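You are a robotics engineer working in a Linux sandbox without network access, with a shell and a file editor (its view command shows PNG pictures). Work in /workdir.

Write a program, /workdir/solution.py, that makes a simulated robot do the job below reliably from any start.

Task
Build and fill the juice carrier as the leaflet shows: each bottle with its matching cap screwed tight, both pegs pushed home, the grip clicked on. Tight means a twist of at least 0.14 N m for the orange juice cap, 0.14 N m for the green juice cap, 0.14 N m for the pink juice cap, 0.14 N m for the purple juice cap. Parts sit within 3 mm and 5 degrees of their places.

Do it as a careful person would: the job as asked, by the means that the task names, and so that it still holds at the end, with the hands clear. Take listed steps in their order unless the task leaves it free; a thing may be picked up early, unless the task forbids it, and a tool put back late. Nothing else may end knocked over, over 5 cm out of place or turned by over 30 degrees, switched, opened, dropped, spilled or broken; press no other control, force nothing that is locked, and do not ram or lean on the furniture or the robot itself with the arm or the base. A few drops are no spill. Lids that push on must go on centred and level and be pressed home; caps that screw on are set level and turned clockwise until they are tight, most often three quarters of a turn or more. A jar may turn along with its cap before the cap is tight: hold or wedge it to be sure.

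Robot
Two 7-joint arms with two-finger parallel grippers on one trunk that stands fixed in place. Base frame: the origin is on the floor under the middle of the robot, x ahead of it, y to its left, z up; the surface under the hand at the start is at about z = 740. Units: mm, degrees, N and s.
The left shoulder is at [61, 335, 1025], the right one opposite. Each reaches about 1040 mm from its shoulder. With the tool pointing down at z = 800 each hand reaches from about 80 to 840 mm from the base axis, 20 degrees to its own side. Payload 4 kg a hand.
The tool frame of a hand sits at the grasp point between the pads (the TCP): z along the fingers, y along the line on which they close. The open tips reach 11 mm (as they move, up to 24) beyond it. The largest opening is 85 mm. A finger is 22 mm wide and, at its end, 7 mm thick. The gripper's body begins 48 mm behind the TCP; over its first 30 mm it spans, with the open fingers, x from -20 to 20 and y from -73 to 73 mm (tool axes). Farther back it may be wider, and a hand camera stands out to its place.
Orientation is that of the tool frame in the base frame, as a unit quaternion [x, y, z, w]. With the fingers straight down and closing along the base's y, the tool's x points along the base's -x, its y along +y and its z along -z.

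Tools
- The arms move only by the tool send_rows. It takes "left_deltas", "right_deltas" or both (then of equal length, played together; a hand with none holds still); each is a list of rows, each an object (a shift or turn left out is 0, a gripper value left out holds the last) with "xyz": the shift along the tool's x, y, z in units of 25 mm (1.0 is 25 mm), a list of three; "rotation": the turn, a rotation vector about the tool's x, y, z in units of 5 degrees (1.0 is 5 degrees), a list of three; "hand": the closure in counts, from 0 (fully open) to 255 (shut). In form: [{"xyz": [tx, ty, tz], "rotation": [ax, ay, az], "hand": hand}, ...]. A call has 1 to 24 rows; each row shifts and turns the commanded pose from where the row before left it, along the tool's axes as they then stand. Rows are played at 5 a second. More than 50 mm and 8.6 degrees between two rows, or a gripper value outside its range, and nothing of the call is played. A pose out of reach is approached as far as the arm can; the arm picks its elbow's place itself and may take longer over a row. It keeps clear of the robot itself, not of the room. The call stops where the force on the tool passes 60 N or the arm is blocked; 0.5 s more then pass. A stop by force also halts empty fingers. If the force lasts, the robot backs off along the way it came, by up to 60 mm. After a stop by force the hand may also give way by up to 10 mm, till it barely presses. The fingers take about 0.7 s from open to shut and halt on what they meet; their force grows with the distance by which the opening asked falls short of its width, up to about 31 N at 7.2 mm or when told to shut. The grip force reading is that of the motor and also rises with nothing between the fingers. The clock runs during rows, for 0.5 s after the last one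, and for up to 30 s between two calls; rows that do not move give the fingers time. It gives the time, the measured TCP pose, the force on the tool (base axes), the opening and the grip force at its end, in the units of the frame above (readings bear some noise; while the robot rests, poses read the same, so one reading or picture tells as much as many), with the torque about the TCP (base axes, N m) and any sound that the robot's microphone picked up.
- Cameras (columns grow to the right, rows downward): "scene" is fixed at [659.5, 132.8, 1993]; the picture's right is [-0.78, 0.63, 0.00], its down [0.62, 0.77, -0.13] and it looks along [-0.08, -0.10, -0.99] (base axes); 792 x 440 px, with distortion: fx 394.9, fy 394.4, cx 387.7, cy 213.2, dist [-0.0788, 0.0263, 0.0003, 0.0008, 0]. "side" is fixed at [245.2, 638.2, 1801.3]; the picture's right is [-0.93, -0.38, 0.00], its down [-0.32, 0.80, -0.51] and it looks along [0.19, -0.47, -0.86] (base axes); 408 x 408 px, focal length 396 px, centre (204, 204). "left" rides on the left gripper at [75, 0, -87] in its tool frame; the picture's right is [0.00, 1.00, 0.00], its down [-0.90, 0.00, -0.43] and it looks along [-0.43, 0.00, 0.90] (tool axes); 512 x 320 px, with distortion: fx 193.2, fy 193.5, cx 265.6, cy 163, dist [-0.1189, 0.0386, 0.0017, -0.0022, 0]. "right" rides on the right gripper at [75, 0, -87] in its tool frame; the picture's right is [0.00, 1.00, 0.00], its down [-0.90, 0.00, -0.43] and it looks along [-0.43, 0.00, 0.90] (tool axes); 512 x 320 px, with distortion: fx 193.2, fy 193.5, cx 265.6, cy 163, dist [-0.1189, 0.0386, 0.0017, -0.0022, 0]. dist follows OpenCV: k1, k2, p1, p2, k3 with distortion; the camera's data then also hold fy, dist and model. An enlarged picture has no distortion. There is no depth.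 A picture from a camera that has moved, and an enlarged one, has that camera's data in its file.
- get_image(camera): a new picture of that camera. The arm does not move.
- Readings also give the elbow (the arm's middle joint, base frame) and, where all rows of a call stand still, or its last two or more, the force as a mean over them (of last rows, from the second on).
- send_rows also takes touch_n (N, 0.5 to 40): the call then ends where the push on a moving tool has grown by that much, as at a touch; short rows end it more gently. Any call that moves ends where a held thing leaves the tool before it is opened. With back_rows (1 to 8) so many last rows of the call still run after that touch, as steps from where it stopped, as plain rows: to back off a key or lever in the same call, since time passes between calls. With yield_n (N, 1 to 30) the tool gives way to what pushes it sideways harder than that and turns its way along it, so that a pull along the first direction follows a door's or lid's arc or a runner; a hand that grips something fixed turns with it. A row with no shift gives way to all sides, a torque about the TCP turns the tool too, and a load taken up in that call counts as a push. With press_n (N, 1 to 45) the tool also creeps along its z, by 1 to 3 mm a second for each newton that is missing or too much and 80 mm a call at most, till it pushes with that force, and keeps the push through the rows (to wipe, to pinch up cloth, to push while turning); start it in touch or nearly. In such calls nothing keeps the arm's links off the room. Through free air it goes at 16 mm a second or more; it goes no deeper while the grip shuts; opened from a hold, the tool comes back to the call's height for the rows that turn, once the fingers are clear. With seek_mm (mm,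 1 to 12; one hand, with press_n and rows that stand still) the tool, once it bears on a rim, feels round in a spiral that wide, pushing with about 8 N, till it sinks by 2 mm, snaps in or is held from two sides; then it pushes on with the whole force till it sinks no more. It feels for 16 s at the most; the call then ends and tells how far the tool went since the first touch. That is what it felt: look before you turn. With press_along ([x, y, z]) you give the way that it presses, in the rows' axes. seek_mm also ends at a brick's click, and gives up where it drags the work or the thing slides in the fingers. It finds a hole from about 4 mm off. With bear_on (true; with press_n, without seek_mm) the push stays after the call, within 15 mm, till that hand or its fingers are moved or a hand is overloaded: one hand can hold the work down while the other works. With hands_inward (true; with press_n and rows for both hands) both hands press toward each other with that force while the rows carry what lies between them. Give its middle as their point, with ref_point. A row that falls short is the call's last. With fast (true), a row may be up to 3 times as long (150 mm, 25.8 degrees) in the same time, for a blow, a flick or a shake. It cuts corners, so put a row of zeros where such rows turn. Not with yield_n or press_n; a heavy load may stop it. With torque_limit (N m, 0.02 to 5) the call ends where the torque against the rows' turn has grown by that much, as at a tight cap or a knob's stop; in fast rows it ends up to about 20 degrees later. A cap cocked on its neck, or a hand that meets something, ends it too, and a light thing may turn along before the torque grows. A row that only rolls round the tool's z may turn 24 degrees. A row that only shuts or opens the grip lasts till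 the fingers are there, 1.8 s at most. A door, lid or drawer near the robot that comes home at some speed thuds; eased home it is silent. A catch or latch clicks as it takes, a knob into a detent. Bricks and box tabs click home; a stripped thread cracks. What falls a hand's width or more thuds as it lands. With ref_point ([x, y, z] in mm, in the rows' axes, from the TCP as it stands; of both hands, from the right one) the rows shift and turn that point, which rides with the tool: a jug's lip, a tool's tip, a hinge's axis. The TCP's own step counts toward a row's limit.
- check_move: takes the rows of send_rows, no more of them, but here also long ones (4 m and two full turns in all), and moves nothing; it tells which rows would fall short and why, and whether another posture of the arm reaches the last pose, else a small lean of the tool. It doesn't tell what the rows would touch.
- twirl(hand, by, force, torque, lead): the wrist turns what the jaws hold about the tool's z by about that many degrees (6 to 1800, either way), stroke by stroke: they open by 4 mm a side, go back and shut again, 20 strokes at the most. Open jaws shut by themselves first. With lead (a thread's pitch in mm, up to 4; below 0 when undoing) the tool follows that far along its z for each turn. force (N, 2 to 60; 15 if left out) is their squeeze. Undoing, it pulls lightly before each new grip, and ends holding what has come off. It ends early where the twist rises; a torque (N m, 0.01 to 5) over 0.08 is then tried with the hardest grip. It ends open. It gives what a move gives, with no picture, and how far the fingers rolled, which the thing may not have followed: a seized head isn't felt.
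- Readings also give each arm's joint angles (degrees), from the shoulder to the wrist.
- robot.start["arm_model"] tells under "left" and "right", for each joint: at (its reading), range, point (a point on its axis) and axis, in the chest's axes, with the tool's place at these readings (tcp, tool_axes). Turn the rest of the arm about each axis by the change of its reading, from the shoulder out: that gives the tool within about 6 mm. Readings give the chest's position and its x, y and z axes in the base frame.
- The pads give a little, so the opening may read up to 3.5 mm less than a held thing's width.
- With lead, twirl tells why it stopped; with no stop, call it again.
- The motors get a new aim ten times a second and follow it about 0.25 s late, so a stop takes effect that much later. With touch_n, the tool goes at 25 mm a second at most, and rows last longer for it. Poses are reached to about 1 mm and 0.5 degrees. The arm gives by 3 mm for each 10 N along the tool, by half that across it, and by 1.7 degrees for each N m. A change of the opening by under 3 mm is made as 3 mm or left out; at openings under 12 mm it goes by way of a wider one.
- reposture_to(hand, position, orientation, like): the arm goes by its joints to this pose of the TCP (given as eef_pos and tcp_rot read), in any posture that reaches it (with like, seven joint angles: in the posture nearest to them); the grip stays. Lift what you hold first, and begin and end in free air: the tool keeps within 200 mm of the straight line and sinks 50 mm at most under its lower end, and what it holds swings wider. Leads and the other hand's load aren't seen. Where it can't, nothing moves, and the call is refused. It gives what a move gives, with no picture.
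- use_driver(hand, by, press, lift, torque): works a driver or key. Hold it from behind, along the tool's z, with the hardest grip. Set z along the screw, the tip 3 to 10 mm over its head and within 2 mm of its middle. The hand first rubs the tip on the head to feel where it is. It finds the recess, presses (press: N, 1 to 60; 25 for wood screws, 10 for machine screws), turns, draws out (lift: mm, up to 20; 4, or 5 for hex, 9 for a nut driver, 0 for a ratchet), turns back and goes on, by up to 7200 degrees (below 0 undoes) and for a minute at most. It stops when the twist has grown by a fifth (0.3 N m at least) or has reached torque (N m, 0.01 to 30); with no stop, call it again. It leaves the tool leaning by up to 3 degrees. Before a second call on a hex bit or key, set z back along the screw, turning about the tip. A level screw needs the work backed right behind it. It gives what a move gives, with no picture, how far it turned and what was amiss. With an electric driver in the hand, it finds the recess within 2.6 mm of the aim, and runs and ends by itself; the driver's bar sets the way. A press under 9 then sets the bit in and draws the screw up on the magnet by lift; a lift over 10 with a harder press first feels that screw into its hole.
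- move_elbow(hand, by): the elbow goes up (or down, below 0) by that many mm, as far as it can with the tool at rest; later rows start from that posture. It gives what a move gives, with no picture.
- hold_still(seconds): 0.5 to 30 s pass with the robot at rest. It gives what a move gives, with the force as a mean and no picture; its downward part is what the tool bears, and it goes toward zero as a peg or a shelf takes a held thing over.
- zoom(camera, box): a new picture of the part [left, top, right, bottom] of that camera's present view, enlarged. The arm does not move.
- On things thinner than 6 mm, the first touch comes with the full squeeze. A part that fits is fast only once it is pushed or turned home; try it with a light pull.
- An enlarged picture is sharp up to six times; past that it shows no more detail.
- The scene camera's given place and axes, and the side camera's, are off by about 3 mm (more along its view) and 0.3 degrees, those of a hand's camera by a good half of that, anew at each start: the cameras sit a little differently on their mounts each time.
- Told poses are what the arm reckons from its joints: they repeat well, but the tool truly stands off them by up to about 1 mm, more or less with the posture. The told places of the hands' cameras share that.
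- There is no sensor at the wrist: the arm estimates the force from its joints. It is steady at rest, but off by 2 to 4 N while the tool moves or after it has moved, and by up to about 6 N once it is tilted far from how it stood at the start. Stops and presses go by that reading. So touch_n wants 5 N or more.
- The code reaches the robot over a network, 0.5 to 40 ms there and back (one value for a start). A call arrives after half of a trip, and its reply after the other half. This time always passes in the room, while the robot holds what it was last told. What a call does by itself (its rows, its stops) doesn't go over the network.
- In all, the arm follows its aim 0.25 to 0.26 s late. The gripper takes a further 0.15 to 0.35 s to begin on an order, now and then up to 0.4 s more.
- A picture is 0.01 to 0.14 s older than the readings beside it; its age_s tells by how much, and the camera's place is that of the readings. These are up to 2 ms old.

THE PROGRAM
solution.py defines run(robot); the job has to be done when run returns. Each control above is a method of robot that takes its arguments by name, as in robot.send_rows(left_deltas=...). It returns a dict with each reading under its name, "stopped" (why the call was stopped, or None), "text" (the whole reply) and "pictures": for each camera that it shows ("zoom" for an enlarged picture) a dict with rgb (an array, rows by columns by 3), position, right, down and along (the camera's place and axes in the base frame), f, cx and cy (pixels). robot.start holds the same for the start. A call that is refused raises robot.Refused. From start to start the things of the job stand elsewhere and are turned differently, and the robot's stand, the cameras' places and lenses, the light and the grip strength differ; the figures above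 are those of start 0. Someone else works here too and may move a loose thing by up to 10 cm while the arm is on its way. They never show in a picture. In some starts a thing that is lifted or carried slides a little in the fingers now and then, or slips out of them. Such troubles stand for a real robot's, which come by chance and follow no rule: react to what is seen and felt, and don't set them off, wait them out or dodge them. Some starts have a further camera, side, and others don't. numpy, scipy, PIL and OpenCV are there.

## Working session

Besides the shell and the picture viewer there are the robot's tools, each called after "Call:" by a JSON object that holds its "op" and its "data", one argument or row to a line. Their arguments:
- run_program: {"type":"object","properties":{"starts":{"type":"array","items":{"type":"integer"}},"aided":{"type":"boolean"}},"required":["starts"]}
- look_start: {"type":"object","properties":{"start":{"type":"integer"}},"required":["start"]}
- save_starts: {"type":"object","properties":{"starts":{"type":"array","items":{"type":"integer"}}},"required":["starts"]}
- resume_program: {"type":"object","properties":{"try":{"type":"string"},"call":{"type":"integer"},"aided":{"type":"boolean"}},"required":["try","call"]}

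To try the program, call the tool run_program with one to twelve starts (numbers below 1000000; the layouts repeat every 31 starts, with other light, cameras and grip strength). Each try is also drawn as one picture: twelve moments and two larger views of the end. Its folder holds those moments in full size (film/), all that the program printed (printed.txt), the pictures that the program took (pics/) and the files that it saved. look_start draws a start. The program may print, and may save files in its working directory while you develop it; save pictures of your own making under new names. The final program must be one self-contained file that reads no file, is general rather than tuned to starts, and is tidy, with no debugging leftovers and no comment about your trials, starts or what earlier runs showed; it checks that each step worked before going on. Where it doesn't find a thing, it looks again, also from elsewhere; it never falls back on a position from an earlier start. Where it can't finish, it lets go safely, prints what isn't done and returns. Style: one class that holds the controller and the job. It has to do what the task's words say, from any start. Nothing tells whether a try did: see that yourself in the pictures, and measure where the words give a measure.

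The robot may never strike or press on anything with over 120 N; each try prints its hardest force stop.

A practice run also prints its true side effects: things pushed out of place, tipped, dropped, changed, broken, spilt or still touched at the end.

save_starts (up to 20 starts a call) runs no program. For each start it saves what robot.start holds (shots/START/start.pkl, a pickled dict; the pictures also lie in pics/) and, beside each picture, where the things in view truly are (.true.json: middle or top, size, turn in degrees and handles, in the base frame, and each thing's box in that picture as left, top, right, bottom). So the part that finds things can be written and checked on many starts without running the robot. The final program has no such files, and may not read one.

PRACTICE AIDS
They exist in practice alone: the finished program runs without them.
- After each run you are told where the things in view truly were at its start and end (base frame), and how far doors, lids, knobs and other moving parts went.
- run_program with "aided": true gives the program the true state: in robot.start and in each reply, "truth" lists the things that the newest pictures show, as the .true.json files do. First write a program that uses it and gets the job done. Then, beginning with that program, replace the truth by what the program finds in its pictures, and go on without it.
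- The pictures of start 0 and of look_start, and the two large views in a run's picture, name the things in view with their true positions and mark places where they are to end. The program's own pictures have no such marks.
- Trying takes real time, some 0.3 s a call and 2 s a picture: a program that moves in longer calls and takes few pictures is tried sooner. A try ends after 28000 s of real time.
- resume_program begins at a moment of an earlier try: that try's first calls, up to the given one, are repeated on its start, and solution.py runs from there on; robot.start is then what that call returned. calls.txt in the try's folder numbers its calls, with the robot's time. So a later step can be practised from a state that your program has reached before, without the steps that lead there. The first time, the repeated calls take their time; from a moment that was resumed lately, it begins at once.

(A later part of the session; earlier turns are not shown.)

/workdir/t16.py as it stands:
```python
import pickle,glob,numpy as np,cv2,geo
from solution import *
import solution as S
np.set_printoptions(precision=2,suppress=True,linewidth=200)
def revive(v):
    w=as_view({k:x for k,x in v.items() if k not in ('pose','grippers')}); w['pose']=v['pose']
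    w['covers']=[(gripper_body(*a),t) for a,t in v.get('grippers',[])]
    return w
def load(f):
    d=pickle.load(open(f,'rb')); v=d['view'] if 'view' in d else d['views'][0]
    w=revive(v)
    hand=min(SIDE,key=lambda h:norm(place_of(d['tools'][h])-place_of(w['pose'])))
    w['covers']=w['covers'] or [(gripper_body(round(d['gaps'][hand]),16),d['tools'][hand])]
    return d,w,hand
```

```bash
cd /workdir; sed -n 330,630p src/e_job.py
```

```text
    def working_place(self):
        """A place for the base that both hands reach well, and the loose things that are in the way there."""
        room = np.array([[(-92, -88, 0), (92, 88, 40)], [(-100, -135, 60), (100, 135, 300)]], float)
        bodies = {name: apply(pose, model_of(name)["skin"][::3]) for name, pose in self.things.items() if name != "base"}
        options = []
        for x, y in itertools.product(range(400, 541, 20), range(-100, 61, 20)):
            spot = frame((x, y, self.table), 108)
            free = {name: box_distance(apply(inv(spot), points), room) for name, points in bodies.items()}
            blocking = [name for name in free if free[name] < 3]
            cost = norm((x - 450, 1.5 * y)) + 4 * max(0, 20 - min(v for v in free.values() if v >= 3))
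            cost += sum(1e4 if name in ("leaflet", "rack", *self.racked) else 110 for name in blocking)
            options.append((cost, spot, blocking))
        return min(options, key=lambda option: option[0])[1:]

    def place_base(self, name):
        """Brings the base within reach of both hands, with its peg holes to the left and right."""
        if self.scene_error is None:
            before = self.pose(name)
            hand = "left" if before[1, 3] > 0 else "right"
            self.inspect(hand, name, upright_tool(hand, place_of(before) + 190 * Z), 8, 3)
            self.scene_error = frame((place_of(self.pose(name)) - place_of(before)) * (1, 1, 0))
            self.things.update({other: self.scene_error @ pose for other, pose in self.things.items() if other != name})
        spot, blocking = self.working_place()
        for other in blocking:
            self.relocate(other, *self.way_from(other, spot)[1:])
            self.survey(name)
        error = inv(spot) @ self.pose(name)
        if norm(place_of(error)) > 8 or abs(wrap(yaw_of(error), 180)) > 6:
            hand, *move = self.choose(name, self.pose(name), [spot, spot @ frame(yaw=180)], GRASPS[name])[1:]
            self.relocate(name, hand, *move)
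        for hand in sorted(SIDE, key=lambda hand: abs(self.aim[hand][1, 3])):
            self.calibrate(hand)

    def insert(self, name, seats, mouths, aside, hands=SIDE, lift=25.0):
        """Takes a part and lowers it into one of the seats in the base. It is lined up that far aside of it."""
        hand, hold, goal = self.plan(name, self.seats(name, *seats), mouths[0] + 8, hands)
        seat = inv(self.pose("base")) @ goal
        if is_level(goal @ hold["pose"]):
            self.inspect(hand, "base", upright_tool(hand, place_of(self.pose("base")) + 200 * Z))
        self.take(hand, name, hold, lift)
        above = frame((mouths[0] + 8) * Z) @ seat
        for _ in range(3):
            self.line_up(hand, ["base"], frame(np.multiply(aside, np.sign(place_of(seat) + 1))) @ above)
            self.carry(hand, self.pose("base") @ above)
            if self.feed(hand, self.pose("base") @ seat, mouths):
                break
            self.slide(hand, self.pose("base") @ above @ inv(self.held[hand][1]), 15)
        else:
            raise Setback(f"the {name} does not go in")
        self.let_go(hand, hold["width"] + 8, 70)
        self.confirm(hand, name, seat)

    def free_seats(self, name, seats):
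        taken = [place_of(inv(self.pose("base")) @ self.pose(other)) for other in self.built if kind_of(other) == kind_of(name)]
        return [seat for seat in seats if all(norm(place_of(seat) - place) > 25 for place in taken)]

    def fit_slat(self, name):
        height = 12 if "plain" in name else 42
        self.insert(name, self.free_seats(name, [frame((0, y, height)) for y in (62.25, -62.25)]), (78 - height,), 25 * Y)

    def fit_divider(self, name):
        seat = frame(12 * Z, 90)
        if name in self.racked and abs((inv(self.pose("rack")) @ self.pose(name))[0, 3]) < 20:
            self.free_divider(seat)
        self.insert(name, [seat], (60, 8), 95 * X)

    def free_divider(self, seat):
        """Slides the divider along its slot till one end stands out far enough from the handle board to be gripped."""
        start, points, options = self.pose("divider"), self.obstacles("divider"), []
        for side in (-1, 1):
            end = start @ frame(42 * side * X)
            later = min(100, self.choose("divider", end, self.seats("divider", seat), GRASPS["divider"], 68)[0])
            for hand, pitch, roll in itertools.product(SIDE, (-20, -30, -40), (0, 8, -8)):
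                pusher = frame((-72 * side, 0, 52)) @ turn(roll * X) @ grasp((0, 0, 0), 0, 0, 90, pitch)["pose"]
                cost = sum(strain(hand, tool) + max(0, 10 - self.clearance(tool, 0, points))
                           for tool in (start @ pusher, end @ pusher))
                options.append((cost + later + abs(roll) / 4, hand, side, pusher))
        _, hand, side, pusher = min(options, key=lambda option: option[0])
        self.inspect(hand, "divider", start @ pusher @ frame(-85 * Z))
        start = self.pose("divider")
        ready = start @ frame(-7 * side * X) @ pusher
        self.slide(hand, ready @ frame(-45 * Z), gap=0)
        if not self.slide(hand, ready, 10, touch_n=8):
            raise Setback("the fingers met something beside the divider")
        self.slide(hand, start @ frame(42 * side * X) @ pusher, 6, touch_n=8)
        self.things["divider"] = start @ frame((inv(start) @ self.tool(hand) @ inv(pusher))[0, 3] * X)
        self.slide(hand, self.aim[hand] @ frame(-45 * Z))

    def fit_bottle(self, name):
        self.insert(name, [frame((*CELLS[name.split()[0]], 12))], (66, 8), 0 * X)

    def fit_cap(self, name):
        bottle = name.replace("cap", "bottle")
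        seats = [self.pose(bottle) @ frame(CAP_HEIGHT * Z, yaw) for yaw in range(0, 360, 30)]
        hand, hold, goal = self.plan(name, seats, 20)
        seat = inv(self.pose(bottle)) @ goal
        self.take(hand, name, hold)
        for _ in range(3):
            self.line_up(hand, ["base", bottle], seat @ frame(27 * Z - 40 * hold["pose"][:3, 0]))
            goal = self.pose(bottle) @ seat
            self.carry(hand, goal @ frame(22 * Z))
            if self.feed(hand, goal @ frame(4.5 * Z), (7.5,)) and self.screw_on(hand, goal):
                break
            self.slide(hand, frame(20 * Z) @ self.aim[hand], 3)
        else:
            raise Setback(f"the {name} does not screw on")
        self.let_go(hand, 50)
        self.things[name] = self.pose(bottle) @ seat
        self.built.append(name)
        self.inspect(hand, "base", self.aim[hand] @ frame(-50 * Z), 5, 6)

    def twirl(self, hand, **options):
        reply = self.call("twirl", hand=hand, force=20, **options)
        self.reset_aim(hand)
        self.set_gap(hand, 0)
        self.check_hold(hand)
        return reply

    def screw_on(self, hand, goal):
        """Turns the held cap till it is tight. If it does not run down to the goal, it is taken off again."""
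        name = self.held[hand][0]
        self.lower(hand, goal @ frame(-3 * Z), 2)
        reply = self.twirl(hand, by=900, torque=0.2, lead=3.3)
        if not reply["stopped"] or reply["fingers rolled"] < 150 or self.pose(name)[2, 3] > goal[2, 3] + 5:
            self.twirl(hand, by=-600, lead=-3.3)
            return False
        # A last turn with the hardest grip; then back, so that the bottle stands square in its cell again.
        self.call("send_rows", **{f"{hand}_deltas": [{}] * 3 + [{"rotation": [0, 0, 0.3]}] * 8}, press_n=8)
        self.reset_aim(hand)
        self.slide(hand, self.aim[hand] @ frame(-1.5 * Z, -8), 1)
        return True

    def fit_handle(self, name):
        self.insert(name, [frame(12 * Z)], (66, 30, 8), 60 * Z, lift=30)

    def wall(self, hand):
        """The base's pose, turned so that its x axis points out of the peg hole on that hand's side."""
        base = self.pose("base")
        return base @ frame(yaw=0 if base[1, 0] * SIDE[hand] > 0 else 180)

    def peg_in(self, hand):
        """The peg that is in the hole on that hand's side."""
        return next((peg for peg in PEGS if peg in self.built and (inv(self.wall(hand)) @ self.pose(peg))[0, 3] > 0), None)

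    def stand_by(self, hand, x, gap, distance):
        """Brings the finger tips level with the peg hole, that far from touching at x. Returns the touching pose."""
        touching = self.wall(hand) @ grasp((x, 0, 59.5), gap, gap, 180, -25, inset=0)["pose"] @ frame(11 * X)
        clear, near = [frame(d * self.wall(hand)[:3, 0]) @ touching for d in (distance + 12, distance)]
        self.prepare(hand, clear)
        self.travel(hand, clear @ frame(-60 * Z), gap)
        if not self.slide(hand, clear, 12, touch_n=8):
            raise Setback("the fingers met something beside the carrier")
        self.slide(hand, near, 6)
        return touching

    def squeeze(self, hand, home):
        """Pushes a peg till the tool is at that pose, while the other hand backs the carrier. Returns how far it is short."""
        other, inward = OTHER[hand], -self.wall(hand)[:3, 0]
        backing = self.stand_by(other, WALL, 44, 3)
        start = dict(self.aim)
        for advance in np.arange(3, 50, 2.5):
            free = self.slide_both({hand: frame(advance * inward) @ start[hand],
                                    other: frame(-advance * inward) @ start[other]}, 4)
            short = place_of(home - self.tool(hand) + self.tool(other) - backing) @ inward
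            push = (self.force(other) - self.force(hand)) @ inward / 2
            if not free or short < -6 or push > (40 if 2 < short < 16 else 26):
                break
        self.slide_both({arm: self.tool(arm) for arm in SIDE}, 4)
        self.note("base", frame(place_of(self.tool(other) - backing) @ inward * inward) @ self.pose("base"))
        self.slide(other, frame(12 * inward) @ self.aim[other], 6)
        self.slide(other, self.aim[other] @ frame(-60 * Z), 20)
        return short

    def fit_peg(self, name):
        """Pushes a peg into a free hole, with the hand on that side."""
        leftmost = max((peg for peg in PEGS if peg in self.things), key=lambda peg: self.pose(peg)[1, 3])
        hand = min(SIDE, key=lambda hand: (self.peg_in(hand) is not None, (hand == "left") != (name == leftmost)))
        seat = inv(self.pose("base")) @ self.wall(hand) @ frame(PEG_SEAT)
        _, hold, _ = self.plan(name, [self.pose("base") @ seat @ frame(10 * X)], 20, [hand])
        self.take(hand, name, hold)
        for _ in range(3):
            self.line_up(hand, ["base"], seat @ frame(32 * X))
            self.slide(hand, self.pose("base") @ seat @ frame(24 * X) @ inv(self.held[hand][1]), 3)
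            self.lower(hand, self.pose("base") @ seat @ frame(12 * X), 1.5, 15)
            self.observe("base", [self.picture(hand, self.corners(name, "base"), 3)], 4, 3)
            if self.squeeze(hand, self.pose("base") @ seat @ inv(self.held[hand][1])) < 15:
                break
            self.slide(hand, frame(15 * self.pose(name)[:3, 0]) @ self.aim[hand], 3)
        else:
            raise Setback(f"the {name} does not go in")
        self.let_go(hand, 30)
        self.built.append(name)

    def peg_standing_out(self, hand):
        """How far the peg on that hand's side is from home, as seen from straight above."""
        seat = self.wall(hand) @ frame(PEG_SEAT)
        self.reach(hand, upright_tool(hand, place_of(seat) + 180 * Z) @ frame(-75 * X))
        return self.misfit(hand, self.peg_in(hand), inv(self.pose("base")) @ seat)[0, 3]

    def press_pegs(self, name):
        """Looks at both pegs, and pushes with the shut fingers on one that is not home."""
        for hand in SIDE:
            distance = self.peg_standing_out(hand)
            if distance > 1.3:
                self.squeeze(hand, self.stand_by(hand, PEG_SEAT[0] + 8.75, 0, distance + 3))
                self.slide(hand, frame(12 * self.wall(hand)[:3, 0]) @ self.aim[hand], 6)
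                self.slide(hand, self.aim[hand] @ frame(-60 * Z), 20)
                if self.peg_standing_out(hand) > 2.2:
                    raise Setback("a peg is not home")

    def fit_grip(self, name):
        self.sounds.clear()
        hand, hold, goal = self.plan(name, self.seats(name, frame(183 * Z)), 30)
        seat = inv(self.pose("handle")) @ goal
        self.take(hand, name, hold)
        self.line_up(hand, ["handle"], seat @ frame((0, 25, 24)))
        goal = self.pose("handle") @ seat
        self.carry(hand, goal @ frame(24 * Z))
        self.ease_in(hand, goal @ frame(17 * Z), 6, 0.8)
        if self.lower(hand, goal @ frame(-2 * Z), 2, 7) > 8:
            raise Setback("the grip does not go over the handle")
        self.let_go(hand, 28, 30)
        self.things[name] = goal
        self.built.append(name)

    def click_grip(self, name):
        """Presses the grip down with the shut fingers till it snaps in."""
        tips = [grasp((0, 0, 20), 0, 0, yaw, inset=0)["pose"] for yaw in (0, 180)]
        hand, tip = min(itertools.product(SIDE, tips), key=lambda option: strain(option[0], self.pose(name) @ option[1]))
        self.inspect(hand, name, self.pose(name) @ tip @ frame(-70 * Z), 2, 2)
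        pusher = self.pose(name) @ tip
        self.slide(hand, pusher @ frame(-30 * Z), gap=0)
        self.slide(hand, pusher @ frame(-5 * Z), 10)
        for depth in range(0, 42, 3):
            self.aim[hand], rows = pusher @ frame(depth * Z), rows_along(self.aim[hand], [pusher @ frame(depth * Z)])
            if self.call("send_rows", **{f"{hand}_deltas": rows})["stopped"]:
                self.reset_aim(hand)
            if self.reading["stopped"] or self.force(hand)[2] > (20 if self.sounds else 50):
                break
        self.slide(hand, pusher @ frame(-70 * Z), 15)
        if not self.sounds:
            raise Setback("the grip did not click")

    # -------------------------------------------------------------- the job

    def recover(self):
        """After a setback: puts down what is held and draws the hands back."""
        for hand in sorted(SIDE, key=lambda hand: self.held[hand] is not None):
            self.reset_aim(hand)
            if self.held[hand]:
                self.park(OTHER[hand])
                self.put_aside(hand)
            elif norm(place_of(self.aim[hand])[:2]) < 760 or self.aim[hand][2, 3] < self.table + 220:
                self.slide(hand, within_reach(hand, self.aim[hand] @ frame(-50 * Z)), 20)

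    def steps(self):
        """The steps that are still to do, in the leaflet's order: title, the thing that it needs, and method."""
        parts = [(f"{colour} slat {k}", self.fit_slat) for colour in ("plain", "green") for k in (1, 2)]
        parts += [("divider", self.fit_divider), *[(f"{colour} bottle", self.fit_bottle) for colour in CELLS]]
        parts += [*[(f"{colour} cap", self.fit_cap) for colour in CELLS], ("handle", self.fit_handle)]
        parts += [(peg, self.fit_peg) for peg in PEGS]
        steps = [("placing the base", "base", self.place_base), *[(name, name, step) for name, step in parts],
                 ("pressing the pegs", "base", self.press_pegs),
                 ("grip", "grip", self.fit_grip), ("clicking the grip", "grip", self.click_grip)]
        return [step for step in steps if step[0] not in self.built + self.finished]

    def attempt(self, title, action):
        try:
            action()
        except (Setback, self.robot.Refused) as trouble:
            print(f"{title}: {trouble}")
            return False
        return True

    def do_step(self, title, name, step):
        self.survey(name)
        for other in KIT:
            for _ in range(3):
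                if self.has_fallen(other):
                    self.turn_up(other)
        step(name)
        if title != name:
            self.finished.append(title)

    def run(self):
        setbacks = []
        while self.steps():
            title, name, step = self.steps()[0]
            if not self.attempt(title, lambda: self.do_step(title, name, step)):
                setbacks.append(title)
                recovered = any(self.attempt("drawing back", self.recover) for _ in range(3))
                if not recovered or setbacks.count(title) > 5:
                    break
                if self.is_loose(name):
                    self.lose(name)
        for hand in SIDE:
            self.attempt("clearing the hands", lambda: self.park(hand))
        left = [title for title, _, _ in self.steps()]
        print(f"Not done: {', '.join(left)}." if left else "The carrier is built and filled.")
```

```bash
cd /workdir; cat src/dev.py src/x.py; cat dg.sh; cat ed.py; cat dry2.py; cat dry.py
```

```text
# ================================================================== development only
import pickle, os, time, glob, traceback
TRUE = {"carrier base": "base", "cross divider": "divider", "handle board": "handle", "mango juice bottle": "orange bottle",
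        "lime juice bottle": "green bottle", "guava juice bottle": "pink bottle", "grape juice bottle": "purple bottle",
        "orange juice cap": "orange cap", "green juice cap": "green cap", "pink juice cap": "pink cap", "purple juice cap": "purple cap"}

def true_pose(t):
    return frame(t["centre"], t["yaw"]) @ frame((10.25 * (t["name"] == "locking peg"), 0, -t["size"][2] / 2))

def log(*a):
    with open("log.txt", "a") as f: print(*a, file=f)

def slim(view):
    return {k: v for k, v in view.items() if k not in ("tones", "colours", "paints", "vacant", "covers")}

class Dev(CarrierJob):
    n = 0
    ncalls = 0
    stop_before = None
    def call(self, control, **a):
        self.ncalls += 1
        r = super().call(control, **a)
        odd = [l for l in r["text"].split("\n") if not l.startswith(("clock", "left_", "right_", "chest", "picture", "stopped")) and l.strip() and "joints allow" not in l and "stops so far" not in l]
        if control == "reposture_to": log(f"   [{self.ncalls}] reposture", a["hand"], np.round(a["like"]), r[a["hand"] + "_joint angles"], r["stopped"], odd)
        if control == "twirl": log(f"   [{self.ncalls}] twirl", a["by"], r["stopped"], r.get("fingers rolled"), odd[:3])
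        if control == "send_rows":
            hands = [h for h in SIDE if h + "_deltas" in a]
            if len(hands) == 2 or "press_n" in a: log(f"   [{self.ncalls}] press", [(r[h + "_eef_pos"], r[h + "_wrist_force"], r[h + "_moment"][2]) for h in hands])
            if r["stopped"] or odd:
                log(f"   [{self.ncalls}]", str(r["stopped"])[:150].replace("the force on the tool changed by as much as was asked", "TOUCH")[:90], str(odd)[:200], [r[h + "_joint angles"] for h in hands] if "touch_n" not in a else "")
        if r.get("truth") and a.get("camera") == "scene" and control == "get_image": self.truth = r["truth"]
        return r

    def set_gap(self, hand, gap):
        super().set_gap(hand, gap)
        if gap == 0: log(f"   [{self.ncalls}] shut {hand}", self.gap(hand), self.force(hand))

    def lower(self, hand, goal, *a, **k):
        r = super().lower(hand, goal, *a, **k)
        log(f"   [{self.ncalls}] lower short {r:.1f}", self.force(hand))
        return r

    def squeeze(self, hand, home):
        r = super().squeeze(hand, home)
        log(f"   [{self.ncalls}] squeeze short {r:.1f}")
        return r

    def take(self, hand, name, hold, *a):
        log(f"   take {name} {hand}", tool_numbers(hand, self.pose(name) @ hold["pick"]).round(), posture(hand, self.pose(name) @ hold["pick"]).round())
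        super().take(hand, name, hold, *a)

    def calibrate(self, hand):
        super().calibrate(hand)
        e = inv(frame(place_of(self.mount[hand]))) @ self.mount_error[hand] @ frame(place_of(self.mount[hand]))
        log("   calibrated", hand, place_of(e).round(1), rotvec_of(e).round(2), place_of(self.pose("base")).round(1))

    def overview(self):
        c = self.ncalls
        v = super().overview()
        self.n += 1
        cv2.imwrite(f"f{self.n:03d}_top.jpg", v["rgb"][:, :, ::-1])
        if not os.path.exists("top.pkl") and not self.built: pickle.dump({"view": slim(v), "truth": getattr(self, "truth", [])}, open("top.pkl", "wb"))
        self.finds = [f"  f{self.n:03d} top({self.ncalls - c}):"]
        return v

    def found(self, name, view, pose, merit):
        old = self.things.get(name)
        d = 999 if old is None else norm(place_of(old) - place_of(pose))
        self.finds.append(f"{name[:2]}{name.split()[-1][0]} {merit:.2f}" + (f" AT {place_of(pose).round().astype(int).tolist()} {yaw_of(pose):.0f} d{d:.0f}" if d > 6 else ""))

    def survey(self, name):
        self.finds = []
        try: super().survey(name)
        finally:
            log(*self.finds)
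            self.tell()

    def tell(self):
        now = {}
        for t in getattr(self, "truth", []):
            k = t["name"]
            while k in now: k += "+"
            now[k] = (*[int(v) for v in t["centre"]], int(t["yaw"]), t.get("tilt"))
        old = getattr(self, "told", {})
        ch = [f"{k} {v}" for k, v in now.items() if k in old and (norm(np.subtract(v[:3], old[k][:3])) > 1.5 or abs(wrap(v[3] - old[k][3])) > 1 or v[4] != old[k][4])]
        if ch: log("  truth:", "; ".join(ch))
        self.told = now

    def picture(self, camera, *a, **k):
        v = super().picture(camera, *a, **k)
        if camera in SIDE:
            v["grippers"] = [((round(self.gap(camera)), 16), self.tool(camera)), ((round(self.gap(OTHER[camera])),), self.tool(OTHER[camera]))]
        return v

    def draw(self, name, views, res):
        ims = []
        for view in views:
            im = cv2.resize(view["rgb"], None, fx=2, fy=2, interpolation=cv2.INTER_CUBIC).copy()
            for v, P, uv, n, w in res["matches"] if res else []:
                if v is view:
                    q = project(view, apply(res["pose"], P))
                    for a, b, nn, ww in zip(q, uv, n, w):
                        ok = abs((a - b) @ nn) < 1 and ww > 0.01
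                        cv2.circle(im, tuple(int(round(t * 16)) for t in (a + 0.5) * 2 - 0.5), 18, (0, 255, 255) if ok else (255, 0, 0), -1, cv2.LINE_AA, 4)
            ims.append(cv2.resize(im, (1024, 640)))
        self.n += 1
        cv2.imwrite(f"f{self.n:03d}_{name.replace(' ', '_')}.jpg", np.hstack(ims)[:, :, ::-1])

    def dump(self, **k):
        with open(f"f{self.n:03d}.pkl", "wb") as f:
            pickle.dump({**k, "views": [slim(v) for v in k["views"]], "things": dict(self.things), "held": dict(self.held), "tools": {h: self.tool(h) for h in SIDE}, "gaps": {h: self.gap(h) for h in SIDE}}, f)

    def hunted(self, name, views, spot, res):
        if views: self.draw("hunt " + name, views, res)
        self.dump(name=name, views=views, spot=spot, new=res and res["pose"], truth=getattr(self, "truth", []))
        log(f"  f{self.n:03d} HUNT {name} at {spot.round()} views {len(views)}:", res and f"sup {res['support']:.2f}/{res['count']} col {res['share']:.2f} mid {apply(res['pose'], model_of(name)['middle']).round(1)} up {res['pose'][2, :3].round(2)}", f"cpu {time.process_time():.0f}")

    def seen(self, name, views, res):
        self.draw(name, views, res)
        old = self.pose(name)
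        self.dump(name=name, views=views, old=old, new=res["pose"])
        who = traceback.extract_stack()[-2].name
        who = traceback.extract_stack()[-4].name if who == "refine" else who
        c = frame(model_of(name)["middle"])
        d = inv(old @ c) @ res["pose"] @ c
        if who == "check_load":
            t = self.tool(next(h for h in SIDE if self.held[h] and self.held[h][0] == name)) @ frame(16 * Z)
            d = inv(t) @ res["pose"] @ inv(old) @ t
        log(f"  f{self.n:03d} {who}{len(views)} {name}: sup {res['support']:.2f}/{res['count']} col {res.get('share', -1):.2f} at {place_of(res['pose']).round(1)} {yaw_of(res['pose']):.1f} d {place_of(d).round(1)} {rotvec_of(d).round(1)}")

    def state(self):
        s = {k: v for k, v in self.__dict__.items() if k not in ("robot", "lens", "top", "tiles")}
        s["top"], s["tiles"] = None, {}
        s["reading"] = {k: v for k, v in self.reading.items() if k != "pictures"}
        s["lens"] = {c: {**slim(l), "rgb": np.zeros(l["rgb"].shape[:2] + (0,))} for c, l in self.lens.items()}
        return s

    def mark(self, label):
        log(f"== {label} call {self.ncalls} clock {self.reading['clock']} real {time.time() - T0:.0f} cpu {time.process_time():.0f}")
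        with open(f"state_{self.reading['clock']:.1f}_{self.ncalls}.pkl", "wb") as f:
            pickle.dump(self.state(), f)

    def attempt(self, title, action):
        self.mark(title)
        if title == self.stop_before: raise SystemExit
        def loud():
            try: action()
            except Exception as e:
                log("!!", title, repr(e))
                if not isinstance(e, (Setback, self.robot.Refused)):
                    log(traceback.format_exc()); raise Setback("BUG " + repr(e))
                raise
        return super().attempt(title, loud)

T0 = time.time()

def make(robot):
    if robot.start["clock"] == 0: return Dev(robot)
    files = [f for f in glob.glob("/workdir/runs/*/state_*.pkl") if abs(float(f.split("_")[-2]) - robot.start["clock"]) < 6]
    for f in sorted(files, key=lambda f: (round(abs(float(f.split("_")[-2]) - robot.start["clock"])), -os.path.getmtime(f))):
        s = pickle.load(open(f, "rb"))
        if all(norm(np.subtract(s["reading"][k], robot.start[k])) < 3 for k in ("left_eef_pos", "right_eef_pos")):
            job = Dev.__new__(Dev)
            job.__dict__.update(s); job.robot = robot; job.reading.update(robot.start); job.stop_before = None
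            log("resumed", f)
            return job
    raise RuntimeError("no state")


class Chaos(Dev):
    """Opens the fingers at a random point of a carry, to exercise the recovery."""
    odds = {"base": 0.5, "slat": 0.5, "divider": 0.7, "bottle": 0.5, "cap": 0.5, "handle": 1, "peg": 0.7, "grip": 1}

    def __init__(self, robot):
        super().__init__(robot)
        self.rng = np.random.default_rng(int(abs(sum(robot.start["left_eef_pos"])) * 10) + SEED)
        self.doom = [n for n in KIT if self.rng.random() < self.odds.get(kind_of(n), 0)]
        self.left, self.given_up, self.fails = None, [], {}
        log("doomed", self.doom)

    def grip(self, hand, name, hold):
        super().grip(hand, name, hold)
        far = norm(place_of(self.things[name] - self.pose("base"))) if name != "base" else 60
        self.left = self.rng.uniform(18, far + 110) if name in self.doom else None

    def follow(self, hand, poses, gap=None, **options):
        if self.held[hand] and self.left is not None and not options:
            for k, (a, b) in enumerate(zip([self.aim[hand], *poses], poses)):
                self.left -= norm(place_of(a - b))
                if self.left <= 0:
                    name, self.left = self.held[hand][0], None
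                    self.doom.remove(name)
                    if k > 20: super().follow(hand, poses[:k - 20]); poses, k = poses[k - 20:], 20
                    part = (poses + [poses[-1]] * 3)[:k + 3]
                    rows = rows_along(self.aim[hand], part)
                    rows[k]["hand"] = closure(min(85, self.gap(hand) + 14))
                    self.call("send_rows", **{f"{hand}_deltas": rows})
                    self.reset_aim(hand)
                    log("   DROP", name, place_of(self.pose(name)).round(), "base", place_of(self.pose("base")).round())
                    self.call("hold_still", seconds=0.5)
                    self.set_gap(hand, 0)
                    self.check_hold(hand)
                    return super().follow(hand, poses[k + 2:] or poses[-1:])
        return super().follow(hand, poses, gap, **options)

    def has_fallen(self, name):
        return name not in self.given_up and super().has_fallen(name)

    def attempt(self, title, action):
        ok = super().attempt(title, action)
        if not ok and title in KIT:
            self.fails[title] = self.fails.get(title, 0) + 1
            if self.fails[title] >= 4:
                log("!! GIVEN UP", title)
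                self.given_up += [n for n in KIT if self.has_fallen(n)] + [title]
                self.finished += [title] + ([title.replace("bottle", "cap")] if "bottle" in title else [])
                if title in ("handle", "grip"): self.finished += ["grip", "clicking the grip"]
                if title in ("handle", *PEGS): self.finished += [*PEGS, "pressing the pegs"]
        return ok

    def survey(self, wanted):
        for name in self.given_up: self.astray.pop(name, None)
        super().survey(wanted)

SEED = 0

def run(robot):
    print(os.getcwd())
    Chaos(robot).run()
#!/bin/bash
# dg.sh run 'from regex' 'to regex': compact part of a log
awk -v a="$2" -v b="$3" '$0 ~ b && on && $0 !~ a {exit} $0 ~ a {on=1} on {print}' runs/$1/log.txt | grep -vE 'calibrate1|press \[|^  File|^    [ ~a-z]|^Traceback|^$' | sed -E 's/(top\([0-9]+\)):.*/\1/; s/; the commanded pose.*//; s/ col -1.00//; s/ real [0-9]+ cpu [0-9]+//; s/ cpu [0-9]+//; s/  +/ /g; s/([0-9]\.[0-9]{3})e\+02/\1e2/g' | cut -c1-${4:-170}
def sub(path, old, new, count=1):
    s=open(path).read()
    assert old in s, (path, old[:60])
    open(path,'w').write(s.replace(old,new,count))
def between(path, a, b, new):
    s=open(path).read()
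    i=s.index(a); j=s.index(b,i+1)
    open(path,'w').write(s[:i]+new+s[j:])
from dry import *
import pickle
st=pickle.load(open('shots/0/start.pkl','rb'))
class R: start=st
J0=CarrierJob(R)
class D2(Dry):
    def gap(s,h): return s.gaps[h]
    def tool(s,h): return s.aim[h] if s.aim[h][2,3] else s.tl
    def insert(s,name,seats,mouths,aside,hands=SIDE,lift=25):
        s.asd=lambda goal:(frame(np.multiply(aside,np.sign(place_of(inv(s.pose('base'))@goal)+1))+(mouths[0]+8)*Z))
        s.do(name,s.seats(name,*seats),mouths[0]+8)
    def do(s,name,goals,rise,hands=SIDE):
        hand,hold,goal=s.plan(name,goals,rise,hands)
        k=kind_of(name); B=s.pose('base')
        if k=='cap': up=goal@frame(27*Z-40*hold['pose'][:3,0])
        elif k=='peg': up=goal@frame(22*X)
        elif k=='grip': up=goal@frame((0,25,24))
        else: up=B@s.asd(goal)@inv(B)@goal
        s.mount=J0.mount; o=OTHER[hand]
        s.gaps={hand:hold['width'],o:85}
        s.aim={hand:frame(25*Z)@s.pose(name)@hold['pick'],o:upright_tool(o,(260,730*SIDE[o],1000))}
        s.held[hand]=(name,inv(hold['pose'])); del s.things[name]
        t=time.time(); rt=s.route(hand,up@hold['pose'],hold['width']); t1=time.time()-t
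        zs=np.array([apply(p@inv(hold['pose']),model_of(name)['corners'])[:,2].min()-740 for p in rt])
        pts=s.obstacles(name)[::3]
        free=min(s.clearance(p,hold['width'],pts,s.held[hand]) for p in rt[2:-4]) if len(rt)>7 else 0
        s.aim[hand]=up@hold['pose']
        P=apply(up,model_of(name)['edges'][:,0]); P=P[::max(1,len(P)//60)]
        t=time.time(); c,tool=s.vantage(o,P,lambda ray:abs(ray@s.aim[hand][:3,1]),name); t2=time.time()-t
        if tool is not None:
            eye=place_of(tool@s.mount[o]); ray=unit(eye-P.mean(0))
            sh=unhidden(P,eye,[*s.bodies(name),s.gripper(hand)]).mean()
            r2=s.route(o,tool,85)
            print(f"  {name:14s} {hand[0]} route n{len(rt)} low{(zs<45).mean():.2f} max{zs.max():.0f} free{free:.0f} {t1:.1f}s | obs c{c:.1f} st{strain(o,tool):.1f} y{abs(ray@s.aim[hand][:3,1]):.2f} sh{sh:.2f} {tool_numbers(o,tool).round()} ap{arms_apart({o:tool,hand:s.aim[hand]}):.0f} n{len(r2)} zmax{max(p[2,3] for p in r2):.0f} minap{min(arms_apart({o:p,hand:s.aim[hand]}) for p in r2):.0f} {t2:.1f}s")
        else: print('  ',name,'no view')
        s.held[hand]=None; s.aim={h:np.eye(4) for h in SIDE}
        s.things[name]=goal; s.built.append(name); s.racked=[n for n in s.racked if n!=name]
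for k in [int(a) for a in sys.argv[1:]]:
    j=D2(L[k]); print(k)
    for _,name,step in j.steps():
        if name in j.things: step(name)
import sys,time
from mos import *
L=pickle.load(open('tmp/layouts_all.pkl','rb'))
class Dry(CarrierJob):
    def __init__(s,lay):
        s.table=TABLE; s.things=dict(lay); s.racked=list(RACK_SLOTS); s.built=[]; s.held={h:None for h in SIDE}; s.log=[]; s.finished=[]; s.scene_error=1
        for b,y in RACK_SLOTS.items(): s.things[b]=lay['rack']@frame((0,y,12))
        s.mount_error={'left':1}; s.aim={h:np.eye(4) for h in SIDE}
    def survey(s,w): pass
    def calibrate(s,h): pass
    def choose(s,*a,**k):
        r=super().choose(*a,**k); s.last=r; return r
    def relocate(s,name,hand,hold,goal):
        if hand is None: raise Setback('no way to move '+name)
        s.log.append(f"<{name} {hand[0]} {s.last[0]:.0f} {place_of(s.things[name])[:2].round().astype(int).tolist()}>{place_of(goal)[:2].astype(int).tolist()}>"); s.things[name]=goal
    def do(s,name,goals,rise,hands=SIDE):
        hand,hold,goal=s.plan(name,goals,rise,hands)
        s.log.append(f"{name[:2]}{name.split()[-1][0]}:{hand[0]}{s.last[0]:.0f}"+('L' if is_level(goal@hold['pose']) else ''))
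        s.things[name]=goal; s.built.append(name); s.racked=[n for n in s.racked if n!=name]
    def insert(s,name,seats,mouths,aside,hands=SIDE,lift=25): s.do(name,s.seats(name,*seats),mouths[0]+8)
    def inspect(s,hand,name,tool,*a): s.log.append(f"push:{hand[0]}{strain(hand,tool@frame(85*Z)):.0f}"); s.tl=tool
    def slide(s,hand,goal,*a,**k): 
        if k.get('touch_n'): s.tl=goal
        return True
    def tool(s,hand): return s.tl
    def fit_cap(s,name):
        b=name.replace('cap','bottle'); s.do(name,[s.pose(b)@frame(CAP_HEIGHT*Z,y) for y in range(0,360,30)],20)
        p=s.pose('base'); s.note('base',p@frame(yaw=-5.5))
    def fit_peg(s,name):
        leftmost = max((peg for peg in PEGS if peg in s.things), key=lambda peg: s.pose(peg)[1, 3])
        hand = min(SIDE, key=lambda hand: (s.peg_in(hand) is not None, (hand == "left") != (name == leftmost)))
        s.do(name,[s.wall(hand)@frame(PEG_SEAT+10*X)],20,[hand])
        o=OTHER[hand]; b=s.wall(o) @ grasp((WALL, 0, 59.5), 44, 44, 180, -25, inset=0)["pose"] @ frame(11 * X)
        look=upright_tool(hand, place_of(s.wall(hand)@frame(PEG_SEAT)) + 180 * Z) @ frame(-75 * X)
        s.log.append(f"(b{strain(o,b):.0f},{strain(o,frame(15*s.wall(o)[:3,0])@b@frame(-60*Z)):.0f},c{s.clearance(b,44,s.obstacles('base',*s.built)):.0f} l{strain(hand,look):.0f})")
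    def press_pegs(s,_): pass
    def click_grip(s,_): pass
    def fit_grip(s,name): s.do(name,s.seats(name,frame(183*Z)),30)
if __name__=='__main__':
  for k in ([int(a) for a in sys.argv[1:]] or sorted(L)):
    j=Dry(L[k]); t=time.time()
    for _,name,step in j.steps():
        if name not in j.things: j.log.append('?'+name); continue
        try: step(name)
        except Setback as e: j.log.append(f"!!{e}!!"); del j.things[name]; j.racked=[n for n in j.racked if n!=name]
    print(k,' '.join(j.log),f"{time.time()-t:.0f}s",flush=True)
```

```bash
cd /workdir; ls runs | tail -5; grep -n "did not get\|blocked\|force on the tool\|passes" runs/035_start*/log.txt | cut -c1-260 | head -30; grep -n "take peg" runs/03[345]_start*/log.txt | cut -c1-200
```

```text
033_start6
034_start0
034_start6
035_start2
035_start4
runs/035_start2/log.txt:601:   [1171] stopped in row 15 (left hand): the force on the tool passed its limit at 74 N (the reading [] [[-12.0, 46.4, -75.3, 95.0, 38.2, 55.4, -119.7]]
runs/035_start2/log.txt:602:!! peg 2 Setback('the left hand did not get to its goal')
runs/035_start2/log.txt:604:   [1172] stopped in row 7 (left hand): the force on the tool passed its limit at 86 N (the readings [] [[10.0, 58.2, -70.6, 64.3, 39.4, 71.8, -109.2]]
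runs/035_start2/log.txt:605:!! drawing back Setback('the left hand did not get to its goal')
runs/035_start2/log.txt:607:   [1173] stopped in row 7 (left hand): the force on the tool passed its limit at 85 N (the readings [] [[14.1, 61.4, -66.3, 68.5, 43.3, 61.7, -110.7]]
runs/035_start2/log.txt:608:!! drawing back Setback('the left hand did not get to its goal')
runs/035_start2/log.txt:610:   [1174] stopped in row 7 (left hand): the force on the tool passed its limit at 98 N (the readings [] [[17.1, 65.7, -65.9, 67.9, 44.3, 62.1, -110.3]]
runs/035_start2/log.txt:611:!! drawing back Setback('the left hand did not get to its goal')
runs/033_start0/log.txt:220:   take peg 1 left [538. 584. 769. -21. -18. 311.] [-43.  51.   0.  90. -40.  47. -58.]
runs/033_start0/log.txt:243:   take peg 2 left [519. 269. 767.   0.   0. 176.] [  8.  42.   0. 103.   0.  34.  -4.]
runs/033_start0/log.txt:250:   take peg 2 right [ 465.  241.  769.   20.   20. -225.] [ 43.  72.   0.  39. -29.  72. -78.]
runs/033_start5/log.txt:238:   take peg 1 left [939. 122. 765. -42. -35. 130.] [  2.  86.   0.  24. -60.  45.  84.]
runs/033_start5/log.txt:245:   take peg 1 right [450. 372. 768.  21. -29.  36.] [ 68.  66.   0.  58.  38.  30. 119.]
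runs/033_start5/log.txt:268:   take peg 2 left [700. -37. 769.  20. -20.  45.] [42. 78.  0. 26. 29. 77. 86.]
runs/034_start0/log.txt:131:   take peg 1 left [538. 584. 769. -21. -18. 311.] [-43.  51.   0.  90. -40.  47. -58.]
runs/034_start6/log.txt:256:   take peg 1 left [860. 305. 767.   5. -19. 195.] [  5.  72.   0.  36.   8.  53. -24.]
runs/034_start6/log.txt:268:   take peg 1 right [442. 293. 769.  14. -24.  29.] [ 65.  60.   0.  68.  31.  33. 120.]
runs/034_start6/log.txt:290:   take peg 2 left [736. 384. 769.  11. -26.  22.] [  1.  53.   0.  86.  36.  18. 125.]
runs/035_start2/log.txt:502:   take peg 1 left [778. 476. 769.   6. -19. 198.] [-10.  60.   0.  64.   5.  36. -12.]
runs/035_start2/log.txt:510:   take peg 1 left [592. 543. 769.  14.  24. 150.] [-12.  68.   0.  49.  18.  85.  37.]
runs/035_start2/log.txt:522:   take peg 2 right [ 487.  303.  767.    9.  -18. -154.] [ 61.  68.   0.  46.  15.  51. -43.]
runs/035_start2/log.txt:534:   take peg 1 right [ 423.  199.  765.    0.    0. -187.] [ 56.  61.   0.  57.  -0.  61. -63.]
runs/035_start2/log.txt:541:   take peg 1 right [318. 243. 769.  14. -24.  30.] [75. 51.  0. 91. 49. 26. 92.]
runs/035_start2/log.txt:589:   take peg 2 right [ 425. -115.  769.   20.    1. -268.] [ 17.  39.   0. 118. -50.  25. -59.]
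runs/035_start2/log.txt:597:   take peg 2 left [ 318. -218.  769.  -14.  -24.  -30.] [75. 49.  0. 96. 55. 24. 86.]
```

```bash
cd /workdir; cat hunts.py
```

```text
import sys,glob,pickle,time,os
os.environ['OMP_NUM_THREADS']='1'; os.environ['OPENBLAS_NUM_THREADS']='1'
from t16 import *
from multiprocessing import Pool
REV={v:k for k,v in TRUE.items()}
def cases():
    out=[]
    for f in sorted(glob.glob('runs/03[4-9]_*/f*_hunt_*.jpg')+glob.glob('runs/04*_*/f*_hunt_*.jpg')):
        out.append(f[:f.index('_hunt_')]+'.pkl')
    return out
def one(f):
    cv2.setNumThreads(1)
    d=pickle.load(open(f,'rb')); name=d['name']; views=[revive(v) for v in d['views']]
    tn=REV.get(name) or {'peg':'locking peg'}.get(kind_of(name),sort_of(name))
    tr=[np.array(t['centre'],float) for t in d['truth'] if t['name']==tn]
    near=min(tr,key=lambda c:norm(c-d['spot'])) if tr else None
    for v in views:
        for o,p in d['things'].items():
            if paint_of(o)==paint_of(name): blank_out(v,model_of(o),p)
    t=time.time()
    r=locate(model_of(name),paint_of(name),views,d['spot'],[(model_of(o),p) for o,p in d['things'].items()],TABLE)
    s=f"{f[5:]:24s} {name:14s} off {norm(near[:2]-d['spot'][:2]) if tr else -1:4.0f} "
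    if r:
        mid=apply(r['pose'],model_of(name)['middle'])
        s+=f"sup {r['support']:.2f}/{r['count']:4d} col {r['share']:.2f} err {norm(mid-near) if tr else -1:5.1f} up {r['pose'][2,:3].round(2)}"
    return s+f" {time.time()-t:.0f}s"
if __name__=='__main__':
    C=[c for c in cases() if all(a in c for a in sys.argv[1:])]
    with Pool(2) as p:
        for s in p.imap(one,C): print(s,flush=True)
```

```bash
cd /workdir; grep -l "check_move" runs/*/calls.txt | head; grep -h -i "fall\|short" runs/00*/printed.txt runs/01*/printed.txt 2>/dev/null | cut -c1-400 | head -20; sed -n 595,603p runs/035_start2/log.txt | cut -c1-400; grep -h "^   \[[0-9]*\] None" runs/03[345]*/log.txt | cut -c1-330 | head -20
```

```text
runs/007_start0/calls.txt
{'stopped': None, 'text': 'right hand would fall short: row 2 (row 2: joint 4 at its end (1 is at the shoulder); short by 155.0 mm and 13.0 degrees; no clear posture reaches the last pose from here)', 'right hand would fall short': 'row 2 (row 2: joint 4 at its end (1 is at the shoulder); short by 155.0 mm and 13.0 degrees; no clear posture reaches the last pose from here)', 'truth': [{'name': 'ca
  f210 top(6): lel 0.45 bab 0.82 rar 0.56 gr1 0.40 pl1 0.27 pe2 0.81 grg 1.11
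  truth: locking peg+ (338, -230, 748, 150, 90)
   take peg 2 left [ 318. -218.  769.  -14.  -24.  -30.] [75. 49.  0. 96. 55. 24. 86.]
  f211 inspect1 peg 2: sup 0.79/91 col 0.98 at [ 329.8 -225.3  739.6] 150.1 d [-0.   0.3 -0.4] [ 0.  -0.   0.1]
   [1164] shut left 15.9 [0.5 1.1 3. ]
   [1168] None ['left hand out of reach, approached as far as the arm can: row 19 (row 19: joint 5, 7 at its end (1 is at the shoulder); short by 2.0 mm and 4.0 degrees)'] [[64.0, 27.1, 1.1, 142.3, 176.5, 13.4, 173.8]]
   [1171] stopped in row 15 (left hand): the force on the tool passed its limit at 74 N (the reading [] [[-12.0, 46.4, -75.3, 95.0, 38.2, 55.4, -119.7]]
!! peg 2 Setback('the left hand did not get to its goal')
== drawing back call 1171 clock 2673.5 real 2782 cpu 332
   [604] None ['heard: snap'] [[42.5, 29.3, 2.1, 82.2, -1.0, 68.1, 54.9]]
   [623] None ['heard: snap'] [[45.7, 34.9, 7.1, 72.4, -4.2, 72.3, 66.2]]
   [188] None ['heard: thud'] [[-17.7, 57.4, -5.0, 38.4, -2.4, 101.4, -73.6]]
   [203] None ['right hand out of reach, approached as far as the arm can: row 1 (row 1: joint 6 at its end (1 is at the shoulder); short by 23.0 mm and 0.0 degrees)'] [[-24.2, 83.4, -26.2, 4.7, 10.7, 118.6, -31.8]]
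   [312] None ['left hand out of reach, approached as far as the arm can: row 9 (row 9: joint 7 at its end (1 is at the shoulder); short by 1.0 mm and 7.0 degrees)'] [[-46.6, 68.6, -93.5, 139.9, -84.3, -66.3, -175.3]]
   [751] None ['heard: snap'] [[31.1, 31.4, -14.9, 80.1, 8.6, 69.0, 41.7]]
   [19] None ['heard: thud'] [[21.7, 41.9, 7.5, 61.7, -4.9, 76.7, -25.9]]
   [1070] None ["right hand out of reach, approached as far as the arm can: row 10 (row 10: the arm would meet the robot's body; short by 0.0 mm and 3.0 degrees)"] [[113.2, 37.6, 57.1, 143.1, 62.7, -28.7, 175.1]]
   [1071] None ["right hand out of reach, approached as far as the arm can: row 1 (row 1: the arm would meet the robot's body; short by 8.0 mm and 7.0 degrees)"] [[113.7, 37.9, 57.3, 143.4, 62.0, -28.8, 175.0]]
   [1073] None ["right hand out of reach, approached as far as the arm can: row 10 (row 10: the arm would meet the robot's body; short by 37.0 mm and 2.0 degrees)"] [[146.4, 22.0, 66.7, 116.2, -13.3, 36.8, -13.7]]
   [1168] None ['left hand out of reach, approached as far as the arm can: row 19 (row 19: joint 5, 7 at its end (1 is at the shoulder); short by 2.0 mm and 4.0 degrees)'] [[64.0, 27.1, 1.1, 142.3, 176.5, 13.4, 173.8]]
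   [142] None ['heard: thud'] [[50.4, 23.9, 2.5, 111.9, -1.5, 44.3, 27.8]]
   [624] None ['heard: thud'] [[8.2, 36.6, -44.4, 93.0, 28.2, 62.0, 55.8]]
   [688] None ['heard: thud'] [[-0.8, 45.4, -66.7, 91.4, 43.3, 72.8, -14.5]]
```

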